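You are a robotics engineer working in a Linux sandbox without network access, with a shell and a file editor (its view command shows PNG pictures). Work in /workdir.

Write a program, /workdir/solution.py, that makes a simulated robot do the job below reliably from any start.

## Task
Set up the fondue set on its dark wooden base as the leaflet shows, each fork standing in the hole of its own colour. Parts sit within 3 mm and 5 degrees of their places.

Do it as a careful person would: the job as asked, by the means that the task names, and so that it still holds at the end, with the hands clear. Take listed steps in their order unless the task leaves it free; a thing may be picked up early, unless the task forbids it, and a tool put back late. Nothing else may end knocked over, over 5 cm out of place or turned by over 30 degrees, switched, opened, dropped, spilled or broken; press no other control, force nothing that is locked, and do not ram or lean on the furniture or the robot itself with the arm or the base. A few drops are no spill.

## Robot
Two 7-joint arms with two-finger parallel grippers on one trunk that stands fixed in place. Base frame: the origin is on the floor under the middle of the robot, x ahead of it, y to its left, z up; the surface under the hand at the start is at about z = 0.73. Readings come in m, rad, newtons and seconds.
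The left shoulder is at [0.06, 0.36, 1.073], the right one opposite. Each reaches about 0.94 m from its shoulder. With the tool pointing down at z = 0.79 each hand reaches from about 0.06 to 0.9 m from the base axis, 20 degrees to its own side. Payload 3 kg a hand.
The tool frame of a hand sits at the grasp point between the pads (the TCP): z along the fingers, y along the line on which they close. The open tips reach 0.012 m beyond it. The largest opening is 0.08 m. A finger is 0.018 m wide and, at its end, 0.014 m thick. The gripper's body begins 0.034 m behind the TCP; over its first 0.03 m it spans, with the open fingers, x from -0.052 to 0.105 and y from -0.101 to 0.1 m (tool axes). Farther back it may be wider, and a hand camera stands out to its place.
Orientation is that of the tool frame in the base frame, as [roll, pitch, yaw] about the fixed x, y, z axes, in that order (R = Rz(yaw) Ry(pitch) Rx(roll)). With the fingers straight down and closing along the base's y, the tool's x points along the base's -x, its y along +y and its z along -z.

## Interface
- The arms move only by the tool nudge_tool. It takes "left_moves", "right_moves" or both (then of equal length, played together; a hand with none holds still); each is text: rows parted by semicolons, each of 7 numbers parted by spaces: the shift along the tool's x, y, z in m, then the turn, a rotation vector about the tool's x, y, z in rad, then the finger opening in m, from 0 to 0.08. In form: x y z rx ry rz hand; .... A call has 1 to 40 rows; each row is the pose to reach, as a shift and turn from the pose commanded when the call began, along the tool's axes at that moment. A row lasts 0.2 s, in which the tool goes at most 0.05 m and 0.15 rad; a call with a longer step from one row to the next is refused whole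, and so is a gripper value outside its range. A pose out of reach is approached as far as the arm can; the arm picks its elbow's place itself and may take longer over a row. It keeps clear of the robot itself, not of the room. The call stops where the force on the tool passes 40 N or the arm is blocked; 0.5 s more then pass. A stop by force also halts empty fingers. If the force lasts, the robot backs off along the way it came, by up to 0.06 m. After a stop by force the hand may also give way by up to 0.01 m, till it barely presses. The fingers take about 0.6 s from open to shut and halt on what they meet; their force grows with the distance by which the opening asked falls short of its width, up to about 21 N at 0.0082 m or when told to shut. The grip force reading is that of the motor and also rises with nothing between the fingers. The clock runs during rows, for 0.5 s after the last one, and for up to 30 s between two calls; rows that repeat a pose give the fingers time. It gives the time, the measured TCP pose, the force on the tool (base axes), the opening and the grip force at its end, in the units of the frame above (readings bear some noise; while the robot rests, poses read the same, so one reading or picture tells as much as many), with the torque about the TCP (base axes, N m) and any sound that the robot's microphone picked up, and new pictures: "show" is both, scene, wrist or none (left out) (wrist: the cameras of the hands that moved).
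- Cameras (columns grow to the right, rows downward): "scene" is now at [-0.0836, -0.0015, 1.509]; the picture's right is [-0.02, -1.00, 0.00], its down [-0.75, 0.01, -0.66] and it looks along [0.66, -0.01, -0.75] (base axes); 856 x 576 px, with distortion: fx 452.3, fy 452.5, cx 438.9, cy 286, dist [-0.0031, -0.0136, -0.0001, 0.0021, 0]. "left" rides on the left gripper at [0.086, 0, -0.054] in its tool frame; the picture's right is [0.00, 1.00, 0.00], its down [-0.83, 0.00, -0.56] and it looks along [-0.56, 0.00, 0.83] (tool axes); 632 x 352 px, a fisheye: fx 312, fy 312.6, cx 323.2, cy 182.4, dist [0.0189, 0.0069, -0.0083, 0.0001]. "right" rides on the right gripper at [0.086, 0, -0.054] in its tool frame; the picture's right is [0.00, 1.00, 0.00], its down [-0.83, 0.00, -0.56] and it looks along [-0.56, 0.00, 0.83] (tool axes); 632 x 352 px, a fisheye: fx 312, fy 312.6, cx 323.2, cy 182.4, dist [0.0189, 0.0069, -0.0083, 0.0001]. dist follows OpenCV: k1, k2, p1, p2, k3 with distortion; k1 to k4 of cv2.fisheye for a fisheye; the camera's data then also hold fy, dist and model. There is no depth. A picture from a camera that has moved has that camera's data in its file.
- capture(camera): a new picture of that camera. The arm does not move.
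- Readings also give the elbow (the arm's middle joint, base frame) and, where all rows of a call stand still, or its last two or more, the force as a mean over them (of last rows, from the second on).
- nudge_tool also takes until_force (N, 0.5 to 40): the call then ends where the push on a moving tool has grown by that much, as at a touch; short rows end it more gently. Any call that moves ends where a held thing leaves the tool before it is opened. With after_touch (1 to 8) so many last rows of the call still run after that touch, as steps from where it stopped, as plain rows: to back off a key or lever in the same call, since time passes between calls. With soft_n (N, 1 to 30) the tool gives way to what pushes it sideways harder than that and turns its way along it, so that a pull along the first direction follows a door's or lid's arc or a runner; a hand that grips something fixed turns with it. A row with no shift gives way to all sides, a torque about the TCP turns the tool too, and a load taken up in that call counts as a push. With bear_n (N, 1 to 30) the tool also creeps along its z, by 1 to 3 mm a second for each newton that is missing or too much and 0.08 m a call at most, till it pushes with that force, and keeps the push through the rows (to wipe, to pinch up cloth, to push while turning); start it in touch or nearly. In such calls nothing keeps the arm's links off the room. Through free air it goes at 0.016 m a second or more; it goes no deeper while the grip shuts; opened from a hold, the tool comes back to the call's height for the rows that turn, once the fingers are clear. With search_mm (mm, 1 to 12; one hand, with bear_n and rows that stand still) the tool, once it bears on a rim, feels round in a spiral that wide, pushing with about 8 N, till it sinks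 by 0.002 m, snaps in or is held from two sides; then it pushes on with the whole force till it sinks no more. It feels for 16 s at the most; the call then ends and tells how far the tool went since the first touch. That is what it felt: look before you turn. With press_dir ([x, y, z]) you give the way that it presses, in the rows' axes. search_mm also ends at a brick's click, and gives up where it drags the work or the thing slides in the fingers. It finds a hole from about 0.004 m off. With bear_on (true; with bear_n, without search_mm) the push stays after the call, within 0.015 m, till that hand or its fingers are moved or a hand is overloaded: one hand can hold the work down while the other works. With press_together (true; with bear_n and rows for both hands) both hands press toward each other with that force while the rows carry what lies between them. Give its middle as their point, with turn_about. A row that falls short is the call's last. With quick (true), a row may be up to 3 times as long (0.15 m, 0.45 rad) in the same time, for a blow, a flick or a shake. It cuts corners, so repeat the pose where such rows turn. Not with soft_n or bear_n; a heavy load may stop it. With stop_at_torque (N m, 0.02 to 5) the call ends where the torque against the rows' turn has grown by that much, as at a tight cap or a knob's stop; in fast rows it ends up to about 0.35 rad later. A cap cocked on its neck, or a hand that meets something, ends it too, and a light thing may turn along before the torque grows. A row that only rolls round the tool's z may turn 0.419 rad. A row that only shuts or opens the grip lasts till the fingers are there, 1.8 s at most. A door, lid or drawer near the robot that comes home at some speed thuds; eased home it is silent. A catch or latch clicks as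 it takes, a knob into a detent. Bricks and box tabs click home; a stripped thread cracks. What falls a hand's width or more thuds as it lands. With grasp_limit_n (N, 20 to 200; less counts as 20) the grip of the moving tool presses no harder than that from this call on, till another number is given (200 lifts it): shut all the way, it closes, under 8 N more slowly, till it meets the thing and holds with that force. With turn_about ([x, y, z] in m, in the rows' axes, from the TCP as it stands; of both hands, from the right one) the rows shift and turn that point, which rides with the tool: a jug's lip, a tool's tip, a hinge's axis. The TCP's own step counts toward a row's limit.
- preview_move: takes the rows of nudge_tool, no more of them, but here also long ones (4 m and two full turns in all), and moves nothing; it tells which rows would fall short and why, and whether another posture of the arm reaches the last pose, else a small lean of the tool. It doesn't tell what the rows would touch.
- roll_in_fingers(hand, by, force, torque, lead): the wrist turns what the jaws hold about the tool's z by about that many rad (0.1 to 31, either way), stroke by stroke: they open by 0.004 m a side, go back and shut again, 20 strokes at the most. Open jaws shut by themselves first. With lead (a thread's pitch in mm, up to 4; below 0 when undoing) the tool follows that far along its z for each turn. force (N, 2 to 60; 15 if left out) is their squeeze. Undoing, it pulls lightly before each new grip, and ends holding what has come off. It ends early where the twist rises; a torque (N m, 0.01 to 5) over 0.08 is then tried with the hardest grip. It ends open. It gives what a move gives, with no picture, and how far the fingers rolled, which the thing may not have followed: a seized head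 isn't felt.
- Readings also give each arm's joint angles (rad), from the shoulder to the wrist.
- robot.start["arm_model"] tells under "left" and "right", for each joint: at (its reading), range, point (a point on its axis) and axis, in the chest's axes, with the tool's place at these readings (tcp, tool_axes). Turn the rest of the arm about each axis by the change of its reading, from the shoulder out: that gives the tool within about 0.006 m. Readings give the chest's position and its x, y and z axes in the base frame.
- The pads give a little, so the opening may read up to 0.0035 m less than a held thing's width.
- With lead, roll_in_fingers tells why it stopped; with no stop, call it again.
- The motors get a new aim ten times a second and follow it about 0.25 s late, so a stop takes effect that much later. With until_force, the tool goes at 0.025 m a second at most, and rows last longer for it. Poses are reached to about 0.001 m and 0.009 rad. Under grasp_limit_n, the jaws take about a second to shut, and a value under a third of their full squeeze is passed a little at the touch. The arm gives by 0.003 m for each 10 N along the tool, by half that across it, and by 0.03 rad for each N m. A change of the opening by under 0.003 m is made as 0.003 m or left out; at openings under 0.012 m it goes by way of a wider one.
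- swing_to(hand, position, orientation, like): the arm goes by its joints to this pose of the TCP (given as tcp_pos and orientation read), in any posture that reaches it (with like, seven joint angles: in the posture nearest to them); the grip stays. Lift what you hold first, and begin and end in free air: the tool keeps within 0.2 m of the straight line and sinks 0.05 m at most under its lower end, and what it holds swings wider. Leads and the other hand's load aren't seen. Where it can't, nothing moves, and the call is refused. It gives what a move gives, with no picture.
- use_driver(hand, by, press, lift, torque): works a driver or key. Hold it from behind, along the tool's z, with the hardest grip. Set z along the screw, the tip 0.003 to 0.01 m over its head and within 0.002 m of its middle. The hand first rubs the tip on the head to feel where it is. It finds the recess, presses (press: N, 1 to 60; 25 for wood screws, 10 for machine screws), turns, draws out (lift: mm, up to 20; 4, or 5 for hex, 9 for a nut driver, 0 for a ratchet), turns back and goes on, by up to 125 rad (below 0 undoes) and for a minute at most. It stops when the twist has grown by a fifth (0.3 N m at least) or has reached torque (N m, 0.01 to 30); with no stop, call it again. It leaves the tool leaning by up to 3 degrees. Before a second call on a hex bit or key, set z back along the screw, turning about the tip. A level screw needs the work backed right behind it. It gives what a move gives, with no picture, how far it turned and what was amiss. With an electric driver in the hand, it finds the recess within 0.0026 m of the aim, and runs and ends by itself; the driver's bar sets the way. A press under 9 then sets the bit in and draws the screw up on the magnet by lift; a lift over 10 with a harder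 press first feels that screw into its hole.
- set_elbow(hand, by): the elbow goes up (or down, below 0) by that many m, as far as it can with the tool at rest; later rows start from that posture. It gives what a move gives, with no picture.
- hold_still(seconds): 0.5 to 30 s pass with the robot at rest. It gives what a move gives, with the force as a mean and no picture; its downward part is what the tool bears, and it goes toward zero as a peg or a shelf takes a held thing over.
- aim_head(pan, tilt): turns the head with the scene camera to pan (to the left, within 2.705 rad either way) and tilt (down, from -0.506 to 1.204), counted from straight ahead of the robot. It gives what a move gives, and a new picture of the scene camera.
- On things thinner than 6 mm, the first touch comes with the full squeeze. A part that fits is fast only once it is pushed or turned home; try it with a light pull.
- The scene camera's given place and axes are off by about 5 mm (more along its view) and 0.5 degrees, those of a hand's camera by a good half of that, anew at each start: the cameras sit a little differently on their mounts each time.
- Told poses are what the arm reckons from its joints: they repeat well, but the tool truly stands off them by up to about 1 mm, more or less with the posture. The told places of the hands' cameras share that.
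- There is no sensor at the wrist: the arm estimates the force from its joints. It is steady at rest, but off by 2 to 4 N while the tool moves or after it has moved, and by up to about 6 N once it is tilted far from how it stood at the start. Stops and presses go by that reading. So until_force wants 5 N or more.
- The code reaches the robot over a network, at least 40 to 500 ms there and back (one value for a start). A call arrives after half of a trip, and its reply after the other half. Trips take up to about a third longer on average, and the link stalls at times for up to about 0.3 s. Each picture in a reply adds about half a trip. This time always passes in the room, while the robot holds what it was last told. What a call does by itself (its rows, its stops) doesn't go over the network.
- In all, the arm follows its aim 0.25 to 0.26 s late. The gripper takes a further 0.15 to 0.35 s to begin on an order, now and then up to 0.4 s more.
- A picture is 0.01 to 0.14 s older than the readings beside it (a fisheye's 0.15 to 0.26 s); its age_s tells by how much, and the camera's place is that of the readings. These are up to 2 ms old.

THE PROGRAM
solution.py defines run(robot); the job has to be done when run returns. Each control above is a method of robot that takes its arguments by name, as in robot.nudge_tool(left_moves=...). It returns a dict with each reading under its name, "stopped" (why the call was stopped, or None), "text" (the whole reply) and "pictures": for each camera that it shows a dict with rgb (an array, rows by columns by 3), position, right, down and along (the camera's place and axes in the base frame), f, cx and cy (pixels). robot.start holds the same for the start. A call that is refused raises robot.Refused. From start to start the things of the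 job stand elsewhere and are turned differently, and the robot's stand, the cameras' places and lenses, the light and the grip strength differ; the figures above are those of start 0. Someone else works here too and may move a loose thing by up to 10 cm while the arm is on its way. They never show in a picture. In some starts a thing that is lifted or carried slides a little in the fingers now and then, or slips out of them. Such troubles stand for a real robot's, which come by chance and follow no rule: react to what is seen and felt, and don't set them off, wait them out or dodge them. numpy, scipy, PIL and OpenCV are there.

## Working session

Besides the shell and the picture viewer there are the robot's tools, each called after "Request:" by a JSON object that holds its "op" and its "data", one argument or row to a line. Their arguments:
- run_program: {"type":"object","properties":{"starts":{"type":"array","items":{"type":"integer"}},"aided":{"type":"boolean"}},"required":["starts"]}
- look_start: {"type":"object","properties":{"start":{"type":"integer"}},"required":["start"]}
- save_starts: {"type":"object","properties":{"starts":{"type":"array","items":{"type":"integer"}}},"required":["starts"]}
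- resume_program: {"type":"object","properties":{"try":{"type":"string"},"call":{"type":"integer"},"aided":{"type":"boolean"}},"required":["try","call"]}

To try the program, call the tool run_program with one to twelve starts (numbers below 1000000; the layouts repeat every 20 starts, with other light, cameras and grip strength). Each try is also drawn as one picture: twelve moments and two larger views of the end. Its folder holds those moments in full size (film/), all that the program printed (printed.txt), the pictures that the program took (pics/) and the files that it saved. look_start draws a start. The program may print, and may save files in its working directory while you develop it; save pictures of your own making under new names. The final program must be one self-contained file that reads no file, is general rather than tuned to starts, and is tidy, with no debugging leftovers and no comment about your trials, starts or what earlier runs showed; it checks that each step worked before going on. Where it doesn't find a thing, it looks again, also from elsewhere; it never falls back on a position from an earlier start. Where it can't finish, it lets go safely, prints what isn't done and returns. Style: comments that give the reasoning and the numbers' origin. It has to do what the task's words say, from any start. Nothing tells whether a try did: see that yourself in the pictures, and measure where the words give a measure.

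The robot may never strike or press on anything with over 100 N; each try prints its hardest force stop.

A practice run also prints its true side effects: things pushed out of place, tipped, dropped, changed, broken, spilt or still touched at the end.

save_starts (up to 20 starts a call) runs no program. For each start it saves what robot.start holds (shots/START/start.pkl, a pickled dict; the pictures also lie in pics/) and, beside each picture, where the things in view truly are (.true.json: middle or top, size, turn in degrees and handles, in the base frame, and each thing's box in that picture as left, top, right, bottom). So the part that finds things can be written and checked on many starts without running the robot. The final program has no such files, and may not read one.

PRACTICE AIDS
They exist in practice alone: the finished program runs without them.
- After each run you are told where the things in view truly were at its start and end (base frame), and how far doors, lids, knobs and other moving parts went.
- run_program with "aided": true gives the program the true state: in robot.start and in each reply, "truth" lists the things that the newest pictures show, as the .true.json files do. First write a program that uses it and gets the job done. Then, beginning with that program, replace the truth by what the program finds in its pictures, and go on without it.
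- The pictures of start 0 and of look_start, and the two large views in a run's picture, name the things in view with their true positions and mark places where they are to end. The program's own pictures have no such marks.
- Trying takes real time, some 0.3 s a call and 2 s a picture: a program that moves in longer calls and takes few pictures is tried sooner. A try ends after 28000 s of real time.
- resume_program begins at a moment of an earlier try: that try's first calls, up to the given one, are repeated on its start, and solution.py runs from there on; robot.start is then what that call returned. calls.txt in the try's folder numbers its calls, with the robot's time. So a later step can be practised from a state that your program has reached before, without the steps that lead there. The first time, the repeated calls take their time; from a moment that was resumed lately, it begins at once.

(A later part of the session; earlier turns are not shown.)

```bash
cd /workdir; cp -r src src_ctx13; cat src/60_job.py
```

```text
# ---------------------------------------------------------------------------------------------
# The job
# ---------------------------------------------------------------------------------------------

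PARK = np.array([0.42, 0.62, 1.12])     # beside the head camera's picture, and over everything
PARK_JOINTS = [-0.6, -0.4, 0.0, 2.3, 0.0, 1.0, 0.0]     # facing there, with no roll in the arm
HEAD_AIMS = ((0.0, 0.85), (0.45, 0.85), (-0.45, 0.85), (0.0, 0.6), (0.0, 1.1))      # pan, tilt
# Spots on and round the board, a little closer together than a hand camera sees from 0.3 m.
LOOKOUTS = grid((0.5, 0.25), (0.25, 0.25), (0, 1)).reshape(-1, 3) + (0, 0.1, 0)
ATTEMPTS = 8
LEAST_SCORE = 0.15              # a grip with less of the ample room is worth moving forks for
# How a part may hang off its last known pose, about the TCP, with y along the line on which the
# pads close and z along the part: gripped as it was seen, gripped after a mishap, or after
# sliding down and swinging.
IN_FINGERS = (0.0025, 0.001, 0.0, 0.025, 0.05, 0.03)
ASKEW = (0.005, 0.001, 0.0, 0.025, 0.08, 0.03)
SLID = (0.002, 0.001, 0.003, 0.025, 0.08, 0.03)
SLIDE_ROOM = 0.03               # about the pads' length: the most that a part can slide and stay


class Job:
    def __init__(self, robot):
        self.robot = robot
        self.arms = [Arm(robot, side) for side in ("left", "right")]
        self.table = None
        self.head_error, self.head_cast = Pose(), np.ones(3)
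        self.base_seen_by = None
        self.steps = []

    # Getting about

    def park(self, arm):
        side = -arm.mirror
        goal = Pose(PARK * (1, side, 1), tool_turn(0.6 * side))
        if np.linalg.norm(arm.pose.p - goal.p) > 0.03:
            # Until the table has been seen, all is taken as full up to the parking height.
            heights = self.table.heights() if self.table else HeightMap(PARK[2] - 0.03)
            arm.run(plan_route(arm, heights, goal))
            arm.straighten(PARK_JOINTS)

    def other(self, arm):
        return self.arms[arm is self.arms[0]]

    def travel(self, arm, goal, part=None):
        """Takes a hand, with the part that it holds, to `goal` and gives its view there."""
        self.park(self.other(arm))
        if arm.twisted and not part:
            self.park(arm)
        arm.raise_elbow()
        # The part is given room to slide down on the way.
        load = part and part.in_hand(part.skin) - (SLIDE_ROOM - AMPLE_UNDER_WAY[1]) * arm.pose.R[2]
        return arm.follow(plan_route(arm, self.table.heights(), goal, load))

    # Looking

    def head_view(self, aim=None):
        for arm in self.arms:
            self.park(arm)
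        if aim:
            self.robot.aim_head(pan=aim[0], tilt=aim[1])
            self.robot.hold_still(seconds=0.5)
        view = View(self.robot.capture(camera="scene")["pictures"]["scene"], self.head_cast)
        view.pose = view.pose @ self.head_error
        return view

    def hand_view(self, place, distance, arms=None, slant=0.6, facing=0 * Z):
        """A hand camera's view of a place in the base's frame; an upright hand's slant is 0.6."""
        heights, place = self.table.heights(), self.table.base(place)
        return self.travel(*plan_viewpoint(arms or self.arms, heights, place, distance, slant, facing))

    def survey(self):
        """Finds the base and all parts, turning the head if the base doesn't show."""
        for arm in self.arms:
            arm.calibrate()
            self.park(arm)
            arm.calibrate()
        for aim in (None, *HEAD_AIMS):
            view = self.head_view(aim)
            fit = find_base(view)
            if fit.support > 0.52 and self.take_stock(view, fit.pose):
                return
        raise Trouble("the base was not found")

    def take_stock(self, view, base):
        """Notes what the head camera shows; tells whether a close look confirms the base."""
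        self.head_cast = self.head_cast * view.balance(base(BARE_BOARD), BOARD_COLOUR)
        table = self.table = Table(base, find_leaflet(view, base))
        # The racks are fixed to the board. Each rod is looked at before it is taken.
        table.parts = [Leg(Pose(slot)) for slot in LEG_SLOTS] + [Fork(Pose(slot)) for slot in FORK_SLOTS]
        for kind in (Crown, Ring, Collar, Pot, Cup):
            table.parts.append(kind())
            table.find(view, table.parts[-1])
        table.note_clutter(view)
        close = self.hand_view(BLOCK_TOP * Z, 0.25).behind(table.screens(FIXTURES))
        fit = search([close], base_marks, Guess(base, BASE_FROM_AFAR))
        if fit.support > 0.5:
            self.head_error = view.pose.inv() @ fit.pose @ base.inv() @ view.pose
            table.base = fit.pose
        return fit.support > 0.5

    def check_board(self):
        """The board lies loose, so a collision may have dragged it, with all that is on it."""
        table, view = self.table, self.head_view()
        fit, bar = find_base(view), rate(view, base_outline, table.base).support + 0.15
        moved = np.linalg.norm(fit.pose(FORK_HOLES) - table.base(FORK_HOLES), axis=1).max()
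        if moved > 0.006 and fit.support > max(bar, 0.4):
            table.leaflet, table.base = fit.pose.inv() @ table.base @ table.leaflet, fit.pose
            table.note_clutter(view)
            self.refit_base(self.hand_view(BLOCK_TOP * Z, 0.3), BASE_FROM_AFAR)

    def refit_base(self, view, sigma=BASE_FROM_NEAR):
        """Sets the base where this view shows it. What is then measured against it in the same
        view is free of the errors of that arm and camera."""
        table = self.table
        guess = Guess(upright(table.base.p, table.base.yaw), sigma)
        fit = search([view.behind(table.screens(FIXTURES))], base_marks, guess)
        if fit.support > 0.5 and fit.in_view > 0.08:
            table.base, self.base_seen_by = fit.pose, view.arm

    def inspect(self, view, part, anywhere=True):
        """Measures a part in a close view, where it should be or else anywhere; tells whether
        it is there."""
        table = self.table
        if part.seat and np.linalg.norm(part.pose.p - part.seat.p) < 0.02:
            self.refit_base(view)
        fit = table.measure(view, part, part.pose)
        # A round part that was dropped can match fairly at a wrong tilt, so all others are tried.
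        sure = table.note(part, fit) and (fit.support > 0.7 or not (part.circles and part.dropped_at))
        return table.find(view, part) if anywhere and not sure else not part.lost

    def confirm(self, part):
        """Takes a close look at a part seen from afar, where one thing can pass for another. One
        picture tells a thin thing's distance poorly, so a lying rod is seen from two sides."""
        def look(arms, other_sight):
            across = unit(np.cross((base @ part.pose).axis, other_sight)) * part.lies
            return self.hand_view(part.pose(spot), 0.25, arms, facing=across)

        base, spot = self.table.base, part.barrel_middle if part.lies else part.middle
        part.lost = True                        # so the hand keeps well above it
        for _ in range(3):
            first = look(self.arms, Z)
            if not (self.inspect(first, part) and part.lies):
                break
            second = look([first.arm], base(part.pose(spot)) - first.pose.p)
            if self.table.locate(part, first, second):
                break
        return not part.lost

    def seek(self, part):
        """Looks for a lost part where it was last, from the head, and then all round there,
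        straight down so as to see into the gaps between things."""
        last = part.pose(part.middle) if part.pose else np.mean(BOARD, 0)
        spots = sorted(LOOKOUTS, key=lambda spot: np.linalg.norm(spot - last))
        looks = [partial(self.hand_view, last, 0.3), self.head_view]
        looks += [partial(self.hand_view, spot, 0.3, slant=0) for spot in (last, *spots)]
        decoys = []
        for look in looks:
            with suppress(Trouble):
                if self.table.find(look(), part, decoys):
                    decoys.append(self.table.base(part.pose(part.middle)))
                    if self.confirm(part):
                        return
        part.tries += ATTEMPTS // 2
        raise Trouble(f"the {part.name} was not found")

    def review(self, parts):
        """Measures again parts that were in their seats, in as few views as will show them."""
        while parts:
            view = self.hand_view(parts[0].pose(parts[0].middle), 0.3)
            parts = [part for part in parts if not self.inspect(view, part, anywhere=False)
                     and part is not parts[0]]

    def assign_forks(self):
        """Gives each fork the hole whose paint is nearest to its handle's hue."""
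        table, forks = self.table, self.table.of(Fork)
        view = self.hand_view(FORK_SLOTS.mean(0) + 0.06 * Z, 0.3)
        for fork in forks:
            for distance in (None, 0.2, 0.25):
                if distance:
                    view = self.hand_view(fork.pose(0.06 * Z), distance)
                fit = table.measure(view, fork, fork.pose)
                if table.note(fork, fit):
                    fork.tint = tint_of(fork.colour_in(view.behind(table.screens(fork)), fit.pose))
                    break
        view = self.hand_view(BLOCK_TOP * Z, 0.25)
        self.refit_base(view)
        paints = []
        for hole in FORK_HOLES:
            ring = ring_points(0.0095, BLOCK_TOP, 24, hole)
            colours = view.behind(table.screens()).colours(table.base(ring))
            if len(colours) < 8:
                colours = self.hand_view(hole, 0.2).colours(table.base(ring))
            paints.append(tint_of(np.median(colours, 0)))
        hues = unit([np.zeros(3) if fork.lost else fork.tint for fork in forks])
        for fork, hole in zip(forks, linear_sum_assignment(hues @ unit(paints).T, maximize=True)[1]):
            fork.seat = Pose(FORK_HOLES[hole] - fork.sink * Z)
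            if fork.lost:                       # it will be sought by the colour that is left over
                fork.tint = paints[hole]

    # Handling

    def plan_onward(self, sources, heights):
        """The transfer of a part toward its seat by one of these sets of grips. A rod may be stood
        in a rack or beside its seat on the way, for another grip to take it on."""
        table, part = self.table, sources[0].part
        stages = [table.base @ pose for pose in table.vacant(part)
                  if pose.p[2] < DECK / 4 or abs(pose.p[0] - part.seat.p[0]) < 0.001]
        return plan_transfer(sources, self.arms, heights, table.base @ part.aim, stages)

    def plan(self, part, without=(), over=None):
        """How to take a part from where it is: as if the parts `without` were not there, or with
        the arm that is `over` it."""
        heights, poses = self.table.heights(part, *without), part.readings(self.table.base @ part.pose)
        arms, at_hand = [over] if over else self.arms, bool(over)
        plans = [self.plan_onward([Grips(arm, heights, part, pose, part.askew, at_hand=at_hand)
                                   for arm in arms for pose in poses], heights)]
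        if part.lies:
            # Its turn about its axis doesn't matter to a side grip, so two readings will do.
            meetings = {arm: held_up(arm, part) for arm in arms}
            plans.append(plan_sideways(heights, part, poses[:2], meetings, True, at_hand))
            # Where it lies too awkwardly to be handed over, it is first laid in the open.
            places = max(plan.score for plan in plans) < LEAST_SCORE and self.table.open_places(part)
            if places:
                targets = dict.fromkeys(arms, places)
                plans.append(plan_sideways(heights, part, poses[:1], targets, False, at_hand))
        return max(plans, key=lambda plan: plan.merit)

    def stand(self, fork, socket):
        """Takes a fork to a socket other than its seat."""
        seat, fork.seat = fork.seat, socket
        try:
            self.assemble([fork])
        finally:
            fork.seat, fork.tries, fork.allowed = seat, 0, AIMED_MISFIT

    def make_room(self, part):
        """Where the tall forks keep the hand from a loose part, stands the nearest ones elsewhere
        for a while. Tells whether it did."""
        table = self.table
        if isinstance(part, Rod) and not part.fallen:
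            return False
        forks = sorted((fork for fork in table.of(Fork) if not fork.fallen and not fork.lost),
                       key=lambda fork: np.linalg.norm(fork.pose.p - part.pose.p))[:3]
        count = next((n for n in range(1, len(forks) + 1) if self.plan(part, forks[:n]).score > 0.3), 0)
        for fork in forks[:count]:
            # Not in its own hole, as that step comes later; and far from the part, yet near by.
            sockets = [pose for pose in table.vacant(fork) if np.linalg.norm(pose.p - part.pose.p) > 0.2
                       and all(np.linalg.norm(pose.p - own.seat.p) > 0.01 for own in (fork, part))]
            if not sockets:
                return False
            part.displaced.append((fork, Pose(fork.socket_at(fork.pose).p)))
            self.stand(fork, max(sockets, key=lambda pose: np.linalg.norm(pose.p - part.pose.p)
                                 - 0.9 * np.linalg.norm(pose.p - fork.pose.p)))
        return count > 0

    @contextmanager
    def trying(self, plan):
        """Where a grip fails, the part is sought anew and other grips on it are preferred."""
        try:
            yield
        except Trouble:
            plan.part.failed_grips.append(plan.tool)
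            plan.part.lost = True
            raise

    def approach(self, part):
        """Brings a hand over a part, where the close view confirms the planned grip."""
        missed_at = None
        for _ in range(6):
            if part.lies and not part.located and not part.lost:
                self.confirm(part)
            if part.lost:
                self.seek(part)
            plan = self.plan(part)
            if plan.score < LEAST_SCORE and self.make_room(part):
                continue
            if plan.score <= 0:
                part.lost = True
                raise Trouble(f"no grip on the {part.name} has room and reach")
            arm = plan.arm
            if isinstance(part, Collar) and arm is not self.base_seen_by:
                # In the hand it will hide the base, so this arm measures that beforehand.
                self.refit_base(self.hand_view(0.1 * Z, 0.3, [arm]))
            arm.set_opening(plan.opening)
            with self.trying(plan):
                view = self.travel(arm, plan.way_in[0])
            # Found again just where this view had missed it, it has not moved: the view is at fault.
            if missed_at and np.linalg.norm(missed_at(part.middle) - part.pose(part.middle)) < 0.003:
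                return plan
            seen = self.inspect(view, part, anywhere=not part.fallen)
< truncated lines 293-304 >
...n.part
        way = [arm.pose, *plan.way_in, plan.tool.shifted(-0.004 * plan.sideways * Z)]
        arm.set_opening(plan.opening)
        if arm.run(straight(way, 0.004), until_force=8):
            if np.linalg.norm(arm.pose.p - plan.tool.p) > 0.006 * plan.sideways:
                raise Trouble(f"the fingers met something on the way to the {part.name}")
            arm.glide(arm.pose.shifted(0.001 * Z))
        arm.set_opening(0.0)
        if not arm.holds(part):
            raise Trouble(f"the fingers closed on {arm.width * 1000:.1f} mm, not on the {part.name}")
        # Wherever the hand has come to stand, the pads bring the part to their middle.
        aside = arm.pose.R[:, 1] * (arm.pose.R[:, 1] @ (arm.pose.p - plan.tool.p))
        part.pose = part.dropped_at = None
        part.gripped = part.in_hand = arm.pose.inv() @ plan.source.shifted(aside)

    def lift(self, plan):
        """Lifts a part clear and makes sure that it hangs well."""
        arm, part = plan.arm, plan.part
        start = arm.pose.shifted(self.table.way_out(arm, part) if plan.sideways else 0)
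        goal = start.shifted((part.sink + SLIDE_ROOM) * Z)
        arm.run(straight([arm.pose, start, goal], 0.008) + [goal] * 2, show=True)
        self.see_held(arm, arm.view(), part)
        if np.linalg.norm(part.in_hand.inv().p - part.gripped.inv().p) > 0.008:
            raise Trouble(f"the {part.name} has slid too far in the fingers to be carried")

    def hand_over(self, plan):
        """Holds a rod up for the other hand, which takes it by its top. Gives the transfer by
        which that hand goes on."""
        table, rod, giver, taker = self.table, plan.part, plan.arm, self.other(plan.arm)
        self.see_held(giver, self.travel(giver, plan.target @ rod.in_hand.inv(), rod), rod)
        pose, hand = giver.pose @ rod.in_hand, [(giver.pose, HAND), (giver.pose, fingers(giver.width))]
        surface = np.concatenate([place(solid.points(FINE)) for place, solid in hand])
        for looks in range(4):
            heights = table.heights()
            plan = self.plan_onward([Grips(taker, heights, rod, reading, askew=True).avoid(surface)
                                     for reading in rod.readings(pose)], heights)
            if plan.score <= 0:
                raise Trouble(f"the other hand has no grip on the {rod.name}")
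            # From straight above, the camera would see it end on.
            plan.way_in = [plan.tool.shifted(STAND_OFF * pose.axis), plan.tool]
            if looks > 1 and taker.is_near(plan.way_in[0]):
                break
            taker.set_opening(plan.opening)
            heights.add(np.concatenate([surface, pose(rod.surface)]))
            view = taker.follow(plan_route(taker, heights, plan.way_in[0]))
            fit = fit_rod(view.behind(hand), rod, pose, HELD_UP)
            pose = fit.pose if fit.support > 0.45 else pose
        try:
            self.grasp(plan)
            giver.set_opening(rod.opening)
        finally:
            # One of the two hands has it now; the other opens and draws back along its fingers.
            empty = taker if giver.holds(rod) else giver
            empty.set_opening(rod.opening)
            empty.glide(empty.pose.shifted(-STAND_OFF * empty.pose.axis), 0.01)
        plan.source = plan.target               # there is no way back from here
        return plan

    def see_held(self, arm, view, part, doubt=0.0):
        """Notes where a held part truly hangs. The last pose stands unless another fits better by
        `doubt`; if the picture doesn't tell, every move toward a seat stops at a touch anyway."""
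        if not arm.holds(part):
            raise Trouble(f"the {part.name} slipped out")
        # Each search starts from the grip itself, so that the errors of the looks don't add up.
        pose = arm.pose @ part.gripped
        across = unit(np.cross(arm.pose.R[:, 1], pose.axis))
        frame = Pose(arm.pose.p, np.column_stack([across, np.cross(pose.axis, across), pose.axis]))
        # It can slide till its top is at the finger tips. That is believed only where it fits
        # clearly better, as the camera looks along that way.
        can_tell = part.top_shows and part.gripped.axis[2] < -0.5
        most = (part.height - part.gripped.inv().p[2] + 0.008) * can_tell
        guesses = [(Guess(spun(pose, turn), ASKEW if part.askew else IN_FINGERS, frame), 0.0)
                   for turn in part.spins]
        guesses += [(Guess(pose.shifted(-slide * Z), SLID, frame), 0.08) for slide in np.arange(0, most, 0.007)]
        bar = rate(view, part.outline, arm.pose @ part.in_hand).merit + doubt
        for guess, handicap in guesses:
            fit = search([view], part.outline, guess)
            if fit.merit - handicap > bar and part.shows(view, fit):
                part.in_hand, bar = arm.pose.inv() @ fit.pose, fit.merit - handicap

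    def line_up(self, arm, part, target):
        """Lowers a held part to 4 mm over its place, steering by pictures that show both. Gives
        the tool pose that takes out the last bit of error."""
        for step in range(5):
            view = arm.view()
            # Close over a hole, its rim can pass for the part's lower end, which has an eighth of
            # a fork's outline; a slide or a swing puts twice as much of it out of place.
            close = self.gap(arm, part, target) < part.sink + SLIDE_ROOM / 2
            self.see_held(arm, view, part, doubt=0.15 * close)
            pose = arm.pose @ part.in_hand
            self.refit_base(view.behind([(pose, part)]))
            wanted = (self.table.base @ target).shifted((part.sink + (0.004 if step else 0.009)) * Z)
            if not part.period:
                wanted.R = swing(pose.axis, wanted.axis) @ pose.R
            # The wrist sticks and then jumps by 0.01 rad, so turns under that only add noise.
            square = np.linalg.norm(rotvec(wanted.R.T @ pose.R)) < (0.01 if step < 2 else 0.02)
            if square:
                wanted.R = pose.R
            miss = (wanted.p - pose.p) * (1, 1, 0)
            if np.linalg.norm(miss) < 0.0015:
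                wanted.p -= 0.3 * miss          # small shifts come out a third too long
            goal = wanted @ part.in_hand.inv()
            if step == 4 or step > 1 and square and np.linalg.norm(miss) < 0.0006:
                return goal
            # Always arriving from above keeps the joints' play on the same side.
            rows = straight([arm.pose, goal.shifted(0.003 * Z), goal], 0.003)
            if arm.run(rows + [goal] * 2, show=True, until_force=8):
                self.back_off(arm, part, target)
        return arm.pose

    def gap(self, arm, part, target):
        """How far a held part is over a pose in the base's frame."""
        return (arm.pose @ part.in_hand).p[2] - self.table.base(target.p)[2]

    def back_off(self, arm, part, target):
        """After a touch on the rim, which tells how much lower the part hangs than it seemed to."""
        level = self.table.base(target.p)[2] + part.sink
        part.gripped, part.in_hand = (pose.shifted((level - arm.pose(pose.p)[2]) * arm.pose.R[2])
                                      for pose in (part.gripped, part.in_hand))
        arm.glide(arm.pose.shifted(SLIDE_ROOM * Z), 0.006, show=True)

    def lower(self, arm, part, target, hover, offset):
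        """Lowers a held part from this far beside `hover` till it bears; tells whether it went in.
        Once its end is 8 mm in, the hand comes over the hole, which sets a swung rod upright."""
        way = [arm.pose] + [hover.shifted(share * offset - depth * Z) for share, depth in (
            (1, 0.0015), (1, 0.012), (0, 0.016), (0, part.sink + 0.012))]
        if not arm.run(straight(way, 0.0015), until_force=6):
            arm.glide(hover.shifted(0.01 * Z), 0.005)
            raise Trouble(f"nothing is there to bear the {part.name}")
        return self.gap(arm, part, target) < part.sink / 2

    def insert(self, arm, part, target):
        """Carries a part to a pose in the base's frame and sets it in there."""
        over = (self.table.base @ target).shifted((part.sink + SLIDE_ROOM) * Z)
        self.travel(arm, over @ part.in_hand.inv(), part)
        # What the camera can't tell well is a swing away from it, of up to 2 degrees. So a part that
        # stays on the rim is tried along the line of sight, in steps that the chamfers will bridge,
        # and then to either side. Offsets are complex: along that line, and across it.
        steps = np.arange(0.0018, 0.003 + 0.035 * part.grip_height, 0.002)
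        probes = [0, *np.outer(steps, (1, -1)).flat, *(0.0018 * np.exp(1j * np.radians([60, 240, 120, 300])))]
        for tries in (1, len(probes)):
            hover = self.line_up(arm, part, target)
            sight = unit(hover.R @ (part.in_hand.p - CAMERA_MOUNT.p) * (1, 1, 0))
            for probe in probes[:tries]:
                offset = probe.real * sight + probe.imag * np.cross(Z, sight)
                if probe:
                    raised = Pose((*arm.pose.p[:2], hover.p[2]), arm.pose.R)
                    arm.run(straight([arm.pose, raised, hover.shifted(offset)], 0.003))
                if self.lower(arm, part, target, hover, offset):
                    arm.glide(arm.pose.shifted(0.001 * Z))      # eases the push before letting go
                    # One that is held askew is set right by the next grip.
                    part.pose = spun(target, part.feel_turn(arm.width))
                    return
            self.back_off(arm, part, target)
        raise Trouble(f"the {part.name} does not go in")

    def put(self, plan, pose):
        """Takes a held part to one end of its transfer; a rod held from the side stays over it."""
        if plan.sideways:
            self.travel(plan.arm, pose.shifted(0.02 * Z) @ plan.part.in_hand.inv(), plan.part)
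        else:
            self.insert(plan.arm, plan.part, self.table.base.inv() @ pose)

    def let_go(self, arm, part, places):
        """Opens, draws back and looks where the part is: at that one of these places that it was
        over, or else under the hand. What still hangs in the fingers is first lowered till it
        bears."""
        base = self.table.base
        try:
            if arm.holds(part) and part.pose is None:
                arm.glide(arm.pose.shifted((base.p[2] - arm.pose.p[2]) * Z), 0.003, until_force=6)
        finally:
            if part.pose is None:
                pose, part.askew = base.inv() @ arm.pose @ part.in_hand, True
                part.pose = next((place for place in places if np.linalg.norm((place.p - pose.p)[:2]) < 0.02),
                                 upright(pose.p * (1, 1, 0), pose.yaw))
                part.dropped_at = part.pose
            part.lost = True
            arm.set_opening(part.opening)
            arm.glide(arm.pose.shifted(STAND_OFF * Z), 0.01, show=True)
        self.inspect(arm.view(), part)

    def carry(self, part):
        """One try at taking a part to its seat; a part that won't go there is put back."""
        plan = self.approach(part)
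        if part.misfit < part.allowed:
            return
        base = self.table.base
        places = [base.inv() @ plan.source]
        try:
            with self.trying(plan):
                self.grasp(plan)
            self.lift(plan)
            if plan.to_hand_over:
                plan = self.hand_over(plan)
                self.lift(plan)
            places.append(base.inv() @ plan.target)
            self.put(plan, plan.target)
        except Trouble:
            if part.pose is None and plan.arm.holds(part):
                self.put(plan, plan.source)
            raise
        finally:
            self.let_go(plan.arm, part, places)

    # The leaflet's steps

    def lay_out_steps(self):
        """Gives each part its seat, and lists them in the leaflet's order."""
        table = self.table
        (cup,), (crown,), (ring,), (pot,), (collar,) = map(table.of, (Cup, Crown, Ring, Pot, Collar))
        legs = table.of(Leg)
        for part, z in ((cup, 0.0097), (crown, 0.0395), (ring, 0.0894), (pot, 0.0930), (collar, 0.1645)):
            part.seat = Pose(z * Z)
        for leg, hole in zip(legs, LEG_HOLES[::-1]):
            leg.seat = Pose(hole - leg.sink * Z)
        crown.rests_on, ring.rests_on, pot.rests_on, collar.rests_on = [cup], legs, [ring], [pot]
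        self.assign_forks()
        # Block by block; in each the far hole first, as a nearer fork would hide it from the hand.
        forks = sorted(table.of(Fork), key=lambda fork: (fork.seat.p[0], -table.base(fork.seat.p * Y)[0]))
        self.steps = [cup, crown, *legs, ring, pot, collar, *forks]

    def take_care(self, part):
        """A mishap may have moved the board, what the part rests on, or one of its kind."""
        self.check_board()
        twins = [twin for twin in self.table.of(type(part)) if twin.misfit < twin.allowed]
        self.review(part.rests_on or [twin for twin in twins if twin is not part])

    def assemble(self, steps):
        """Works on the first of these parts that is not in its seat until there is none."""
        while True:
            part = next((part for part in steps if part.misfit > part.allowed), None)
            if part is None:
                return
            if part.tries >= ATTEMPTS:
                raise Trouble(f"the {part.name} did not get to its place")
            part.tries += 1
            try:
                self.carry(part)
            except Trouble as trouble:
                print(f"{part.name}: {trouble}")
                with suppress(Trouble):
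                    self.take_care(part)
            # A third of the tolerance is kept in hand, until a part has passed or had three tries.
            if part.misfit < part.allowed or part.tries >= 3:
                part.allowed = 1.0
            while part.displaced and part.misfit < part.allowed:
                self.stand(*part.displaced.pop())

    def work(self):
        self.survey()
        loose = [part for part in self.table.parts if not isinstance(part, Rod)]
        for part in loose:
            if not part.lost:
                self.confirm(part)
        for part in loose:
            if part.lost:
                self.seek(part)
        self.lay_out_steps()
        self.assemble(self.steps)
        # A last look at what stands in the open, and at putting right what has moved since.
        self.review(self.table.of((Collar, Fork)))
        self.assemble(self.steps)


def run(robot):
    job = Job(robot)
    try:
        job.work()
    except Trouble as trouble:
        left = [part.name for part in job.steps if part.misfit > 1] or ["all parts"]
        print(f"Not done: {trouble}. Not in place: {', '.join(left)}.")
    for arm in job.arms:
        try:
            job.park(arm)
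        except Trouble as trouble:
            print(f"The {arm.side} arm did not get clear: {trouble}")
```

```bash
cd /workdir; cat src/50_moves.py
```

```text
# ---------------------------------------------------------------------------------------------
# Choosing grips, viewpoints and routes
# ---------------------------------------------------------------------------------------------

TURNS = np.radians(np.arange(0, 360, 7.5))
STAND_OFF = 0.07                # from here, over its grip, the camera sees the whole of a part
MOST_LEAN = np.radians(65)      # beyond this, what is said of the posture no longer holds
MEETING_PLACE = np.array([0.52, 0.0, 1.06])     # in easy reach of both arms, and over everything


def stack(poses):
    return np.array([pose.p for pose in poses]), np.array([pose.R for pose in poses])


class Grips:
    """All grips on a part at one pose, by style and by turn about its axis: whether they are
    possible for an arm (score over 0), and how good they are (merit). With `at_hand`, only those
    count that are right under the hand as it stands."""

    def __init__(self, arm, heights, part, pose, askew=False, side_grips=None, at_hand=False):
        self.arm, self.part, self.pose, self.sideways = arm, part, pose, bool(side_grips)
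        # The top of a rod that is in no socket may be 4 mm further from where it is seen.
        self.opening = part.opening + 0.008 * (askew and part.fallen and not self.sideways)
        turns = [Pose(R=rot(turn * Z)) for turn in TURNS]
        self.local = [[turn @ grip for turn in turns] for grip in side_grips or part.grips()]
        p, R = (np.array(a) for a in zip(*map(stack, self.local)))
        self.allowed = part.can_grip(p, R, askew) | self.sideways
        p, R = self.tools = pose(p), pose.R @ R
        posture = Posture(arm, p + STAND_OFF * Z, R)
        lean = np.arccos(np.clip(-R[..., 2, 2], -1, 1))
        turn = self.turn_from(arm.pose)
        # The hand comes straight down till its tips are 4 mm beyond the top, then along the axis.
        self.along = 0 if self.sideways else part.height - part.grip_height + 0.016
        way = np.minimum(np.linalg.norm((p + self.along * pose.axis - arm.pose.p)[..., :2], axis=-1), 0.1)
        self.score = np.minimum(posture.ease, (MOST_LEAN - lean) / 0.15)
        if at_hand:
            self.score[(way > 0.02) | (turn > 0.2)] = -1
        # A side grip feels for the surface under it, so it needs less room there.
        ok = self.score > 0
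        self.score[ok] = np.minimum(self.score[ok], arm.score(
            heights, p[ok] + 0.002 * self.sideways * Z, R[ok], self.opening, np.mean(part.widths)))
        # Best are an upright part and hand, little moving, and fingers clear of clutter.
        tips = carried(fingers(self.opening).points(0.007), p, R)
        amid_clutter = np.mean(tips[..., 2] < heights.clutter.within(0.005)[heights.cells(tips)], -1)
        self.merit = (0.15 * self.score - 0.35 * pose.tilt - 0.25 * lean - 0.03 * np.abs(posture.roll)
                      - 0.02 * turn - 0.3 * way - np.sqrt(amid_clutter))
        for failed in part.failed_grips:
            self.merit -= 0.4 * (np.linalg.norm(p - failed.p, axis=-1) < 0.02) * (self.turn_from(failed) < 0.4)

    def turn_from(self, pose):
        return np.arccos(np.clip((np.sum(self.tools[1] * pose.R, (-1, -2)) - 1) / 2, -1, 1))

    def level(self):
        """Leaves the grips whose fingers, on their way down, pass on either side of a rod."""
        self.score[np.abs(self.tools[1][..., 2, 1]) > 0.27 * np.sin(self.pose.tilt)] = -1
        return self

    def avoid(self, points):
        """Marks down the grips that bring the hand near these points of the other hand. The two
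        fingers' tips do come to 11 mm of each other."""
        tree, ok = KDTree(points), self.score > 0
        for skin, ample in ((fingers(self.opening).points(0.007), 0.01), (HAND_SKIN, 0.025)):
            gaps = tree.query(carried(skin, *self.tools)[ok], distance_upper_bound=ample)[0].min(-1)
            self.score[ok] = np.minimum(self.score[ok], 2 * gaps / ample - 1)
        return self


class Transfer:
    """The best way for one arm to take a part from one pose to another with a single grip."""

    def __init__(self, source, target):
        part = self.part = source.part
        self.arm, self.opening, self.sideways = source.arm, source.opening, source.sideways
        self.to_hand_over = False
        turn = TURNS[None, :] - TURNS[:, None]
        fits = np.abs(wrap(turn, part.period)) < 1e-3 if part.period and not self.sideways else True
        score = np.minimum(source.score[:, :, None], target.score[:, None, :])
        score = np.where(source.allowed[:, :, None] & fits, score, -1)
        merit = np.where(score > 0, score + source.merit[:, :, None] + target.merit[:, None, :], -9)
        best = style, i, j = np.unravel_index(np.argmax(merit), merit.shape)
        self.score, self.merit = score[best], merit[best]
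        self.source, self.target = source.pose, spun(target.pose, turn[i, j])
        self.tool = self.source @ source.local[style][i]
        clear = self.tool.shifted(source.along * self.source.axis)
        self.way_in = [clear.shifted((STAND_OFF - source.along) * Z), clear, self.tool]


def best_transfer(pairs):
    return max(itertools.starmap(Transfer, pairs), key=lambda transfer: transfer.merit)


def plan_transfer(sources, arms, heights, target, stages):
    """A transfer by one of these sets of grips straight to the target or, where no grip suits
    both ends well, to that one of the `stages` from which the best second one leads there."""
    def grips(pose):
        return {arm: Grips(arm, heights, sources[0].part, pose) for arm in arms}

    def best(sources, targets):
        return best_transfer((source, targets[source.arm]) for source in sources)

    targets = grips(target)
    plan = best(sources, targets)
    # A second handling has its own risk, so it must gain a third of the ample room.
    worth = plan.score + 0.33
    for stage in stages:
        if worth > 0.6:
            break
        first = best(sources, grips(stage))
        if first.score > worth:
            second = best(grips(first.target).values(), targets)
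            if second.score > worth:
                plan, worth = first, min(first.score, second.score)
    return plan


def plan_sideways(heights, rod, poses, targets, to_hand_over, at_hand):
    """A transfer that takes a rod from the side, as it is at one of these poses, to one of the
    targets, which are listed for each arm."""
    grips = partial(Grips, heights=heights, part=rod, side_grips=rod.side_grips(to_hand_over))
    plan = best_transfer(pair for arm in targets for pair in itertools.product(
        [grips(arm, pose=pose, at_hand=at_hand).level() for pose in poses],
        [grips(arm, pose=pose) for pose in targets[arm]]))
    plan.to_hand_over = to_hand_over
    return plan


def held_up(arm, rod):
    """Poses in which a rod is held out to the other hand, so tilted that neither has to lean far."""
    turns = [rot(-arm.mirror * np.radians(degrees) * X) for degrees in (45, 60, 75)]
    return [Pose(MEETING_PLACE - R @ rod.middle, R) for R in turns]


def plan_viewpoint(arms, heights, target, distance, slant, facing):
    """The arm and tool pose whose camera has a free view of a point from this distance, or from
    a little further if need be, and as nearly as may be at this slant from the vertical and
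    along `facing`, either way."""
    R = np.array([tool_turn(yaw, np.radians(lean)) for yaw in TURNS[::2] for lean in range(-30, 31, 15)])
    along = R @ CAMERA_MOUNT.axis
    options = []
    for arm, further in itertools.product(arms, (0, 0.05, 0.1)):
        p = target - (distance + further) * along - R @ CAMERA_MOUNT.p
        sight = target - np.linspace(0.06, distance, 40)[:, None] * along[:, None]
        scores = [arm.score(layer, p, R, FULL_OPENING) for layer in (heights, heights.clutter)]
        score = np.minimum.reduce([*scores, heights.gap(sight, 0.01) / 0.01])
        merit = (score - 0.05 * np.abs(Posture(arm, p, R).roll) - 5 * further
                 - 0.3 * np.linalg.norm(p - arm.pose.p, axis=1)
                 - 0.4 * np.abs(np.arccos(-along[:, 2]) - slant) + 0.7 * np.minimum(np.abs(along @ facing), 0.6))
        options += [(merit[i], arm, Pose(p[i], R[i])) for i in np.flatnonzero(score > 0.3)]
    if not options:
        raise Trouble("no hand camera can get a view there")
    return max(options, key=lambda option: option[0])[1:]


def turning(arm, start, goal):
    """The tool's orientation as a function of the share of the way, and the whole angle. The
    lean and the turn about the vertical are blended apart, and the turn goes the way round
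    that keeps the last joint within its range."""
    leans, yaws, rolls = [], [], []
    for pose in (start, goal):
        lean, away = swing(-Z, pose.axis), pose.p - arm.shoulder
        leans.append(rotvec(lean))
        yaws.append(Pose(R=lean.T @ pose.R @ DOWN).yaw)
        rolls.append(np.arctan2(away[1], away[0]) - arm.mirror * Posture(arm, pose.p, pose.R).roll)
    lean, turn = leans[1] - leans[0], rolls[1] - rolls[0]
    turn += wrap(yaws[1] - yaws[0] - turn)
    return (lambda t: rot(leans[0] + t * lean) @ rot((yaws[0] + t * turn) * Z) @ DOWN,
            abs(turn) + np.linalg.norm(lean))


def cheapest_way(places, tolls):
    """The rows and columns of the cheapest way over a grid of places, from the middle of its first
    row to the middle of its last. A step costs its length times the toll where it is taken."""
    index = np.arange(tolls.size).reshape(tolls.shape)
    steps = [(index[:-1], index[1:]), (index[:, :-1], index[:, 1:]),
             (index[:-1, :-1], index[1:, 1:]), (index[:-1, 1:], index[1:, :-1])]
    a, b = (np.concatenate([ends.ravel() for ends in side]) for side in zip(*steps))
    lengths = np.linalg.norm(places.reshape(-1, 3)[a] - places.reshape(-1, 3)[b], axis=1) + 1e-6
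    graph = csr_matrix((lengths * (tolls.flat[a] + tolls.flat[b]), (a, b)), (tolls.size,) * 2)
    way, last = ([row[len(row) // 2]] for row in (index[0], index[-1]))
    _, (onward,) = dijkstra(graph, False, last, return_predecessors=True)
    while way[-1:] != last:
        way.append(onward[way[-1]])
    return np.transpose(np.unravel_index(way, tolls.shape))


def plan_route(arm, heights, goal, load=None):
    """Rows that take the tool up, across and down to `goal`, no higher than the things on the
    way demand, and round them where that is shorter. `load` is a held part's skin, in the tool
    frame; it is kept over open ground, where it would do least harm if it fell."""
    start, span = arm.pose, goal.p - arm.pose.p
    orientation, angle = turning(arm, start, goal)
    skin = np.concatenate([HAND_SKIN, fingers(arm.width).points(0.01)] + [load] * (load is not None))

    def clear_poses(shares, offsets):
        """Poses at these shares of the straight way and offsets from it, raised as needed."""
        p = start.p + shares[..., None] * span + offsets[..., None] * unit(np.cross(Z, span))
        R = np.reshape([orientation(share) for share in shares.flat], (*shares.shape, 3, 3))
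        R = np.broadcast_to(R, (*p.shape, 3))
        body, wrist = carried(skin, p, R), Posture(arm, p, R).skin()
        p[..., 2] += np.max([np.maximum(below - layer.gap(points, sideways), 0)
                             for layer, points, (sideways, below) in (
                                 (heights, body, AMPLE_UNDER_WAY), (heights, wrist, AMPLE_WRIST),
                                 (heights.clutter, body, AMPLE_UNDER_WAY))], 0)
        return p, R

    shares = np.linspace(0, 1, int(max(np.linalg.norm(span) / 0.02, angle / 0.15)) + 2)
    offsets = grid((0.24, 0.02)).ravel()
    p, R = clear_poses(shares[:, None], offsets)
    # A climb counts twice, as does a step with the load off the board. One at the end of the
    # arm's reach, or with the load beside something as high as the pot, counts five times.
    ease = Posture(arm, p, R).ease
    tolls = 1 + 4 * (1 - ease) ** 2 + 100 * (ease < -0.2)
    if load is not None:
        under = heights.cells(p + R @ load.mean(0))
        tolls += heights.heights[under] < heights.level + BOARD_THICKNESS / 2
        tolls += sum(8 * (layer.within(margin)[under] - heights.level)
                     for layer in (heights, heights.clutter) for margin in (0.03, 0.05, 0.08))
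    rows, columns = cheapest_way(p * (1, 1, 2), tolls).T
    # The grid's steps are cut in three and their corners rounded off.
    thirds = np.arange(-2, 3 * len(rows)) / 3
    p, R = clear_poses(*(uniform_filter1d(np.interp(thirds, np.arange(len(rows)), values), 5)
                         for values in (shares[rows], offsets[columns])))
    # Each point is as high as its neighbours need, and the way rises and falls just once.
    z = maximum_filter1d(p[:, 2], 5)
    p[:, 2] = np.minimum(np.maximum.accumulate(z), np.maximum.accumulate(z[::-1])[::-1])
    if Posture(arm, p, R).ease.min() < -0.3:
        raise Trouble(f"the {arm.side} arm has no way there within its reach")
    # Rows of 25 mm are an easy pace, at which corners are cut by a few mm only.
    return straight([start, *map(Pose, p, R), goal], 0.025)
```

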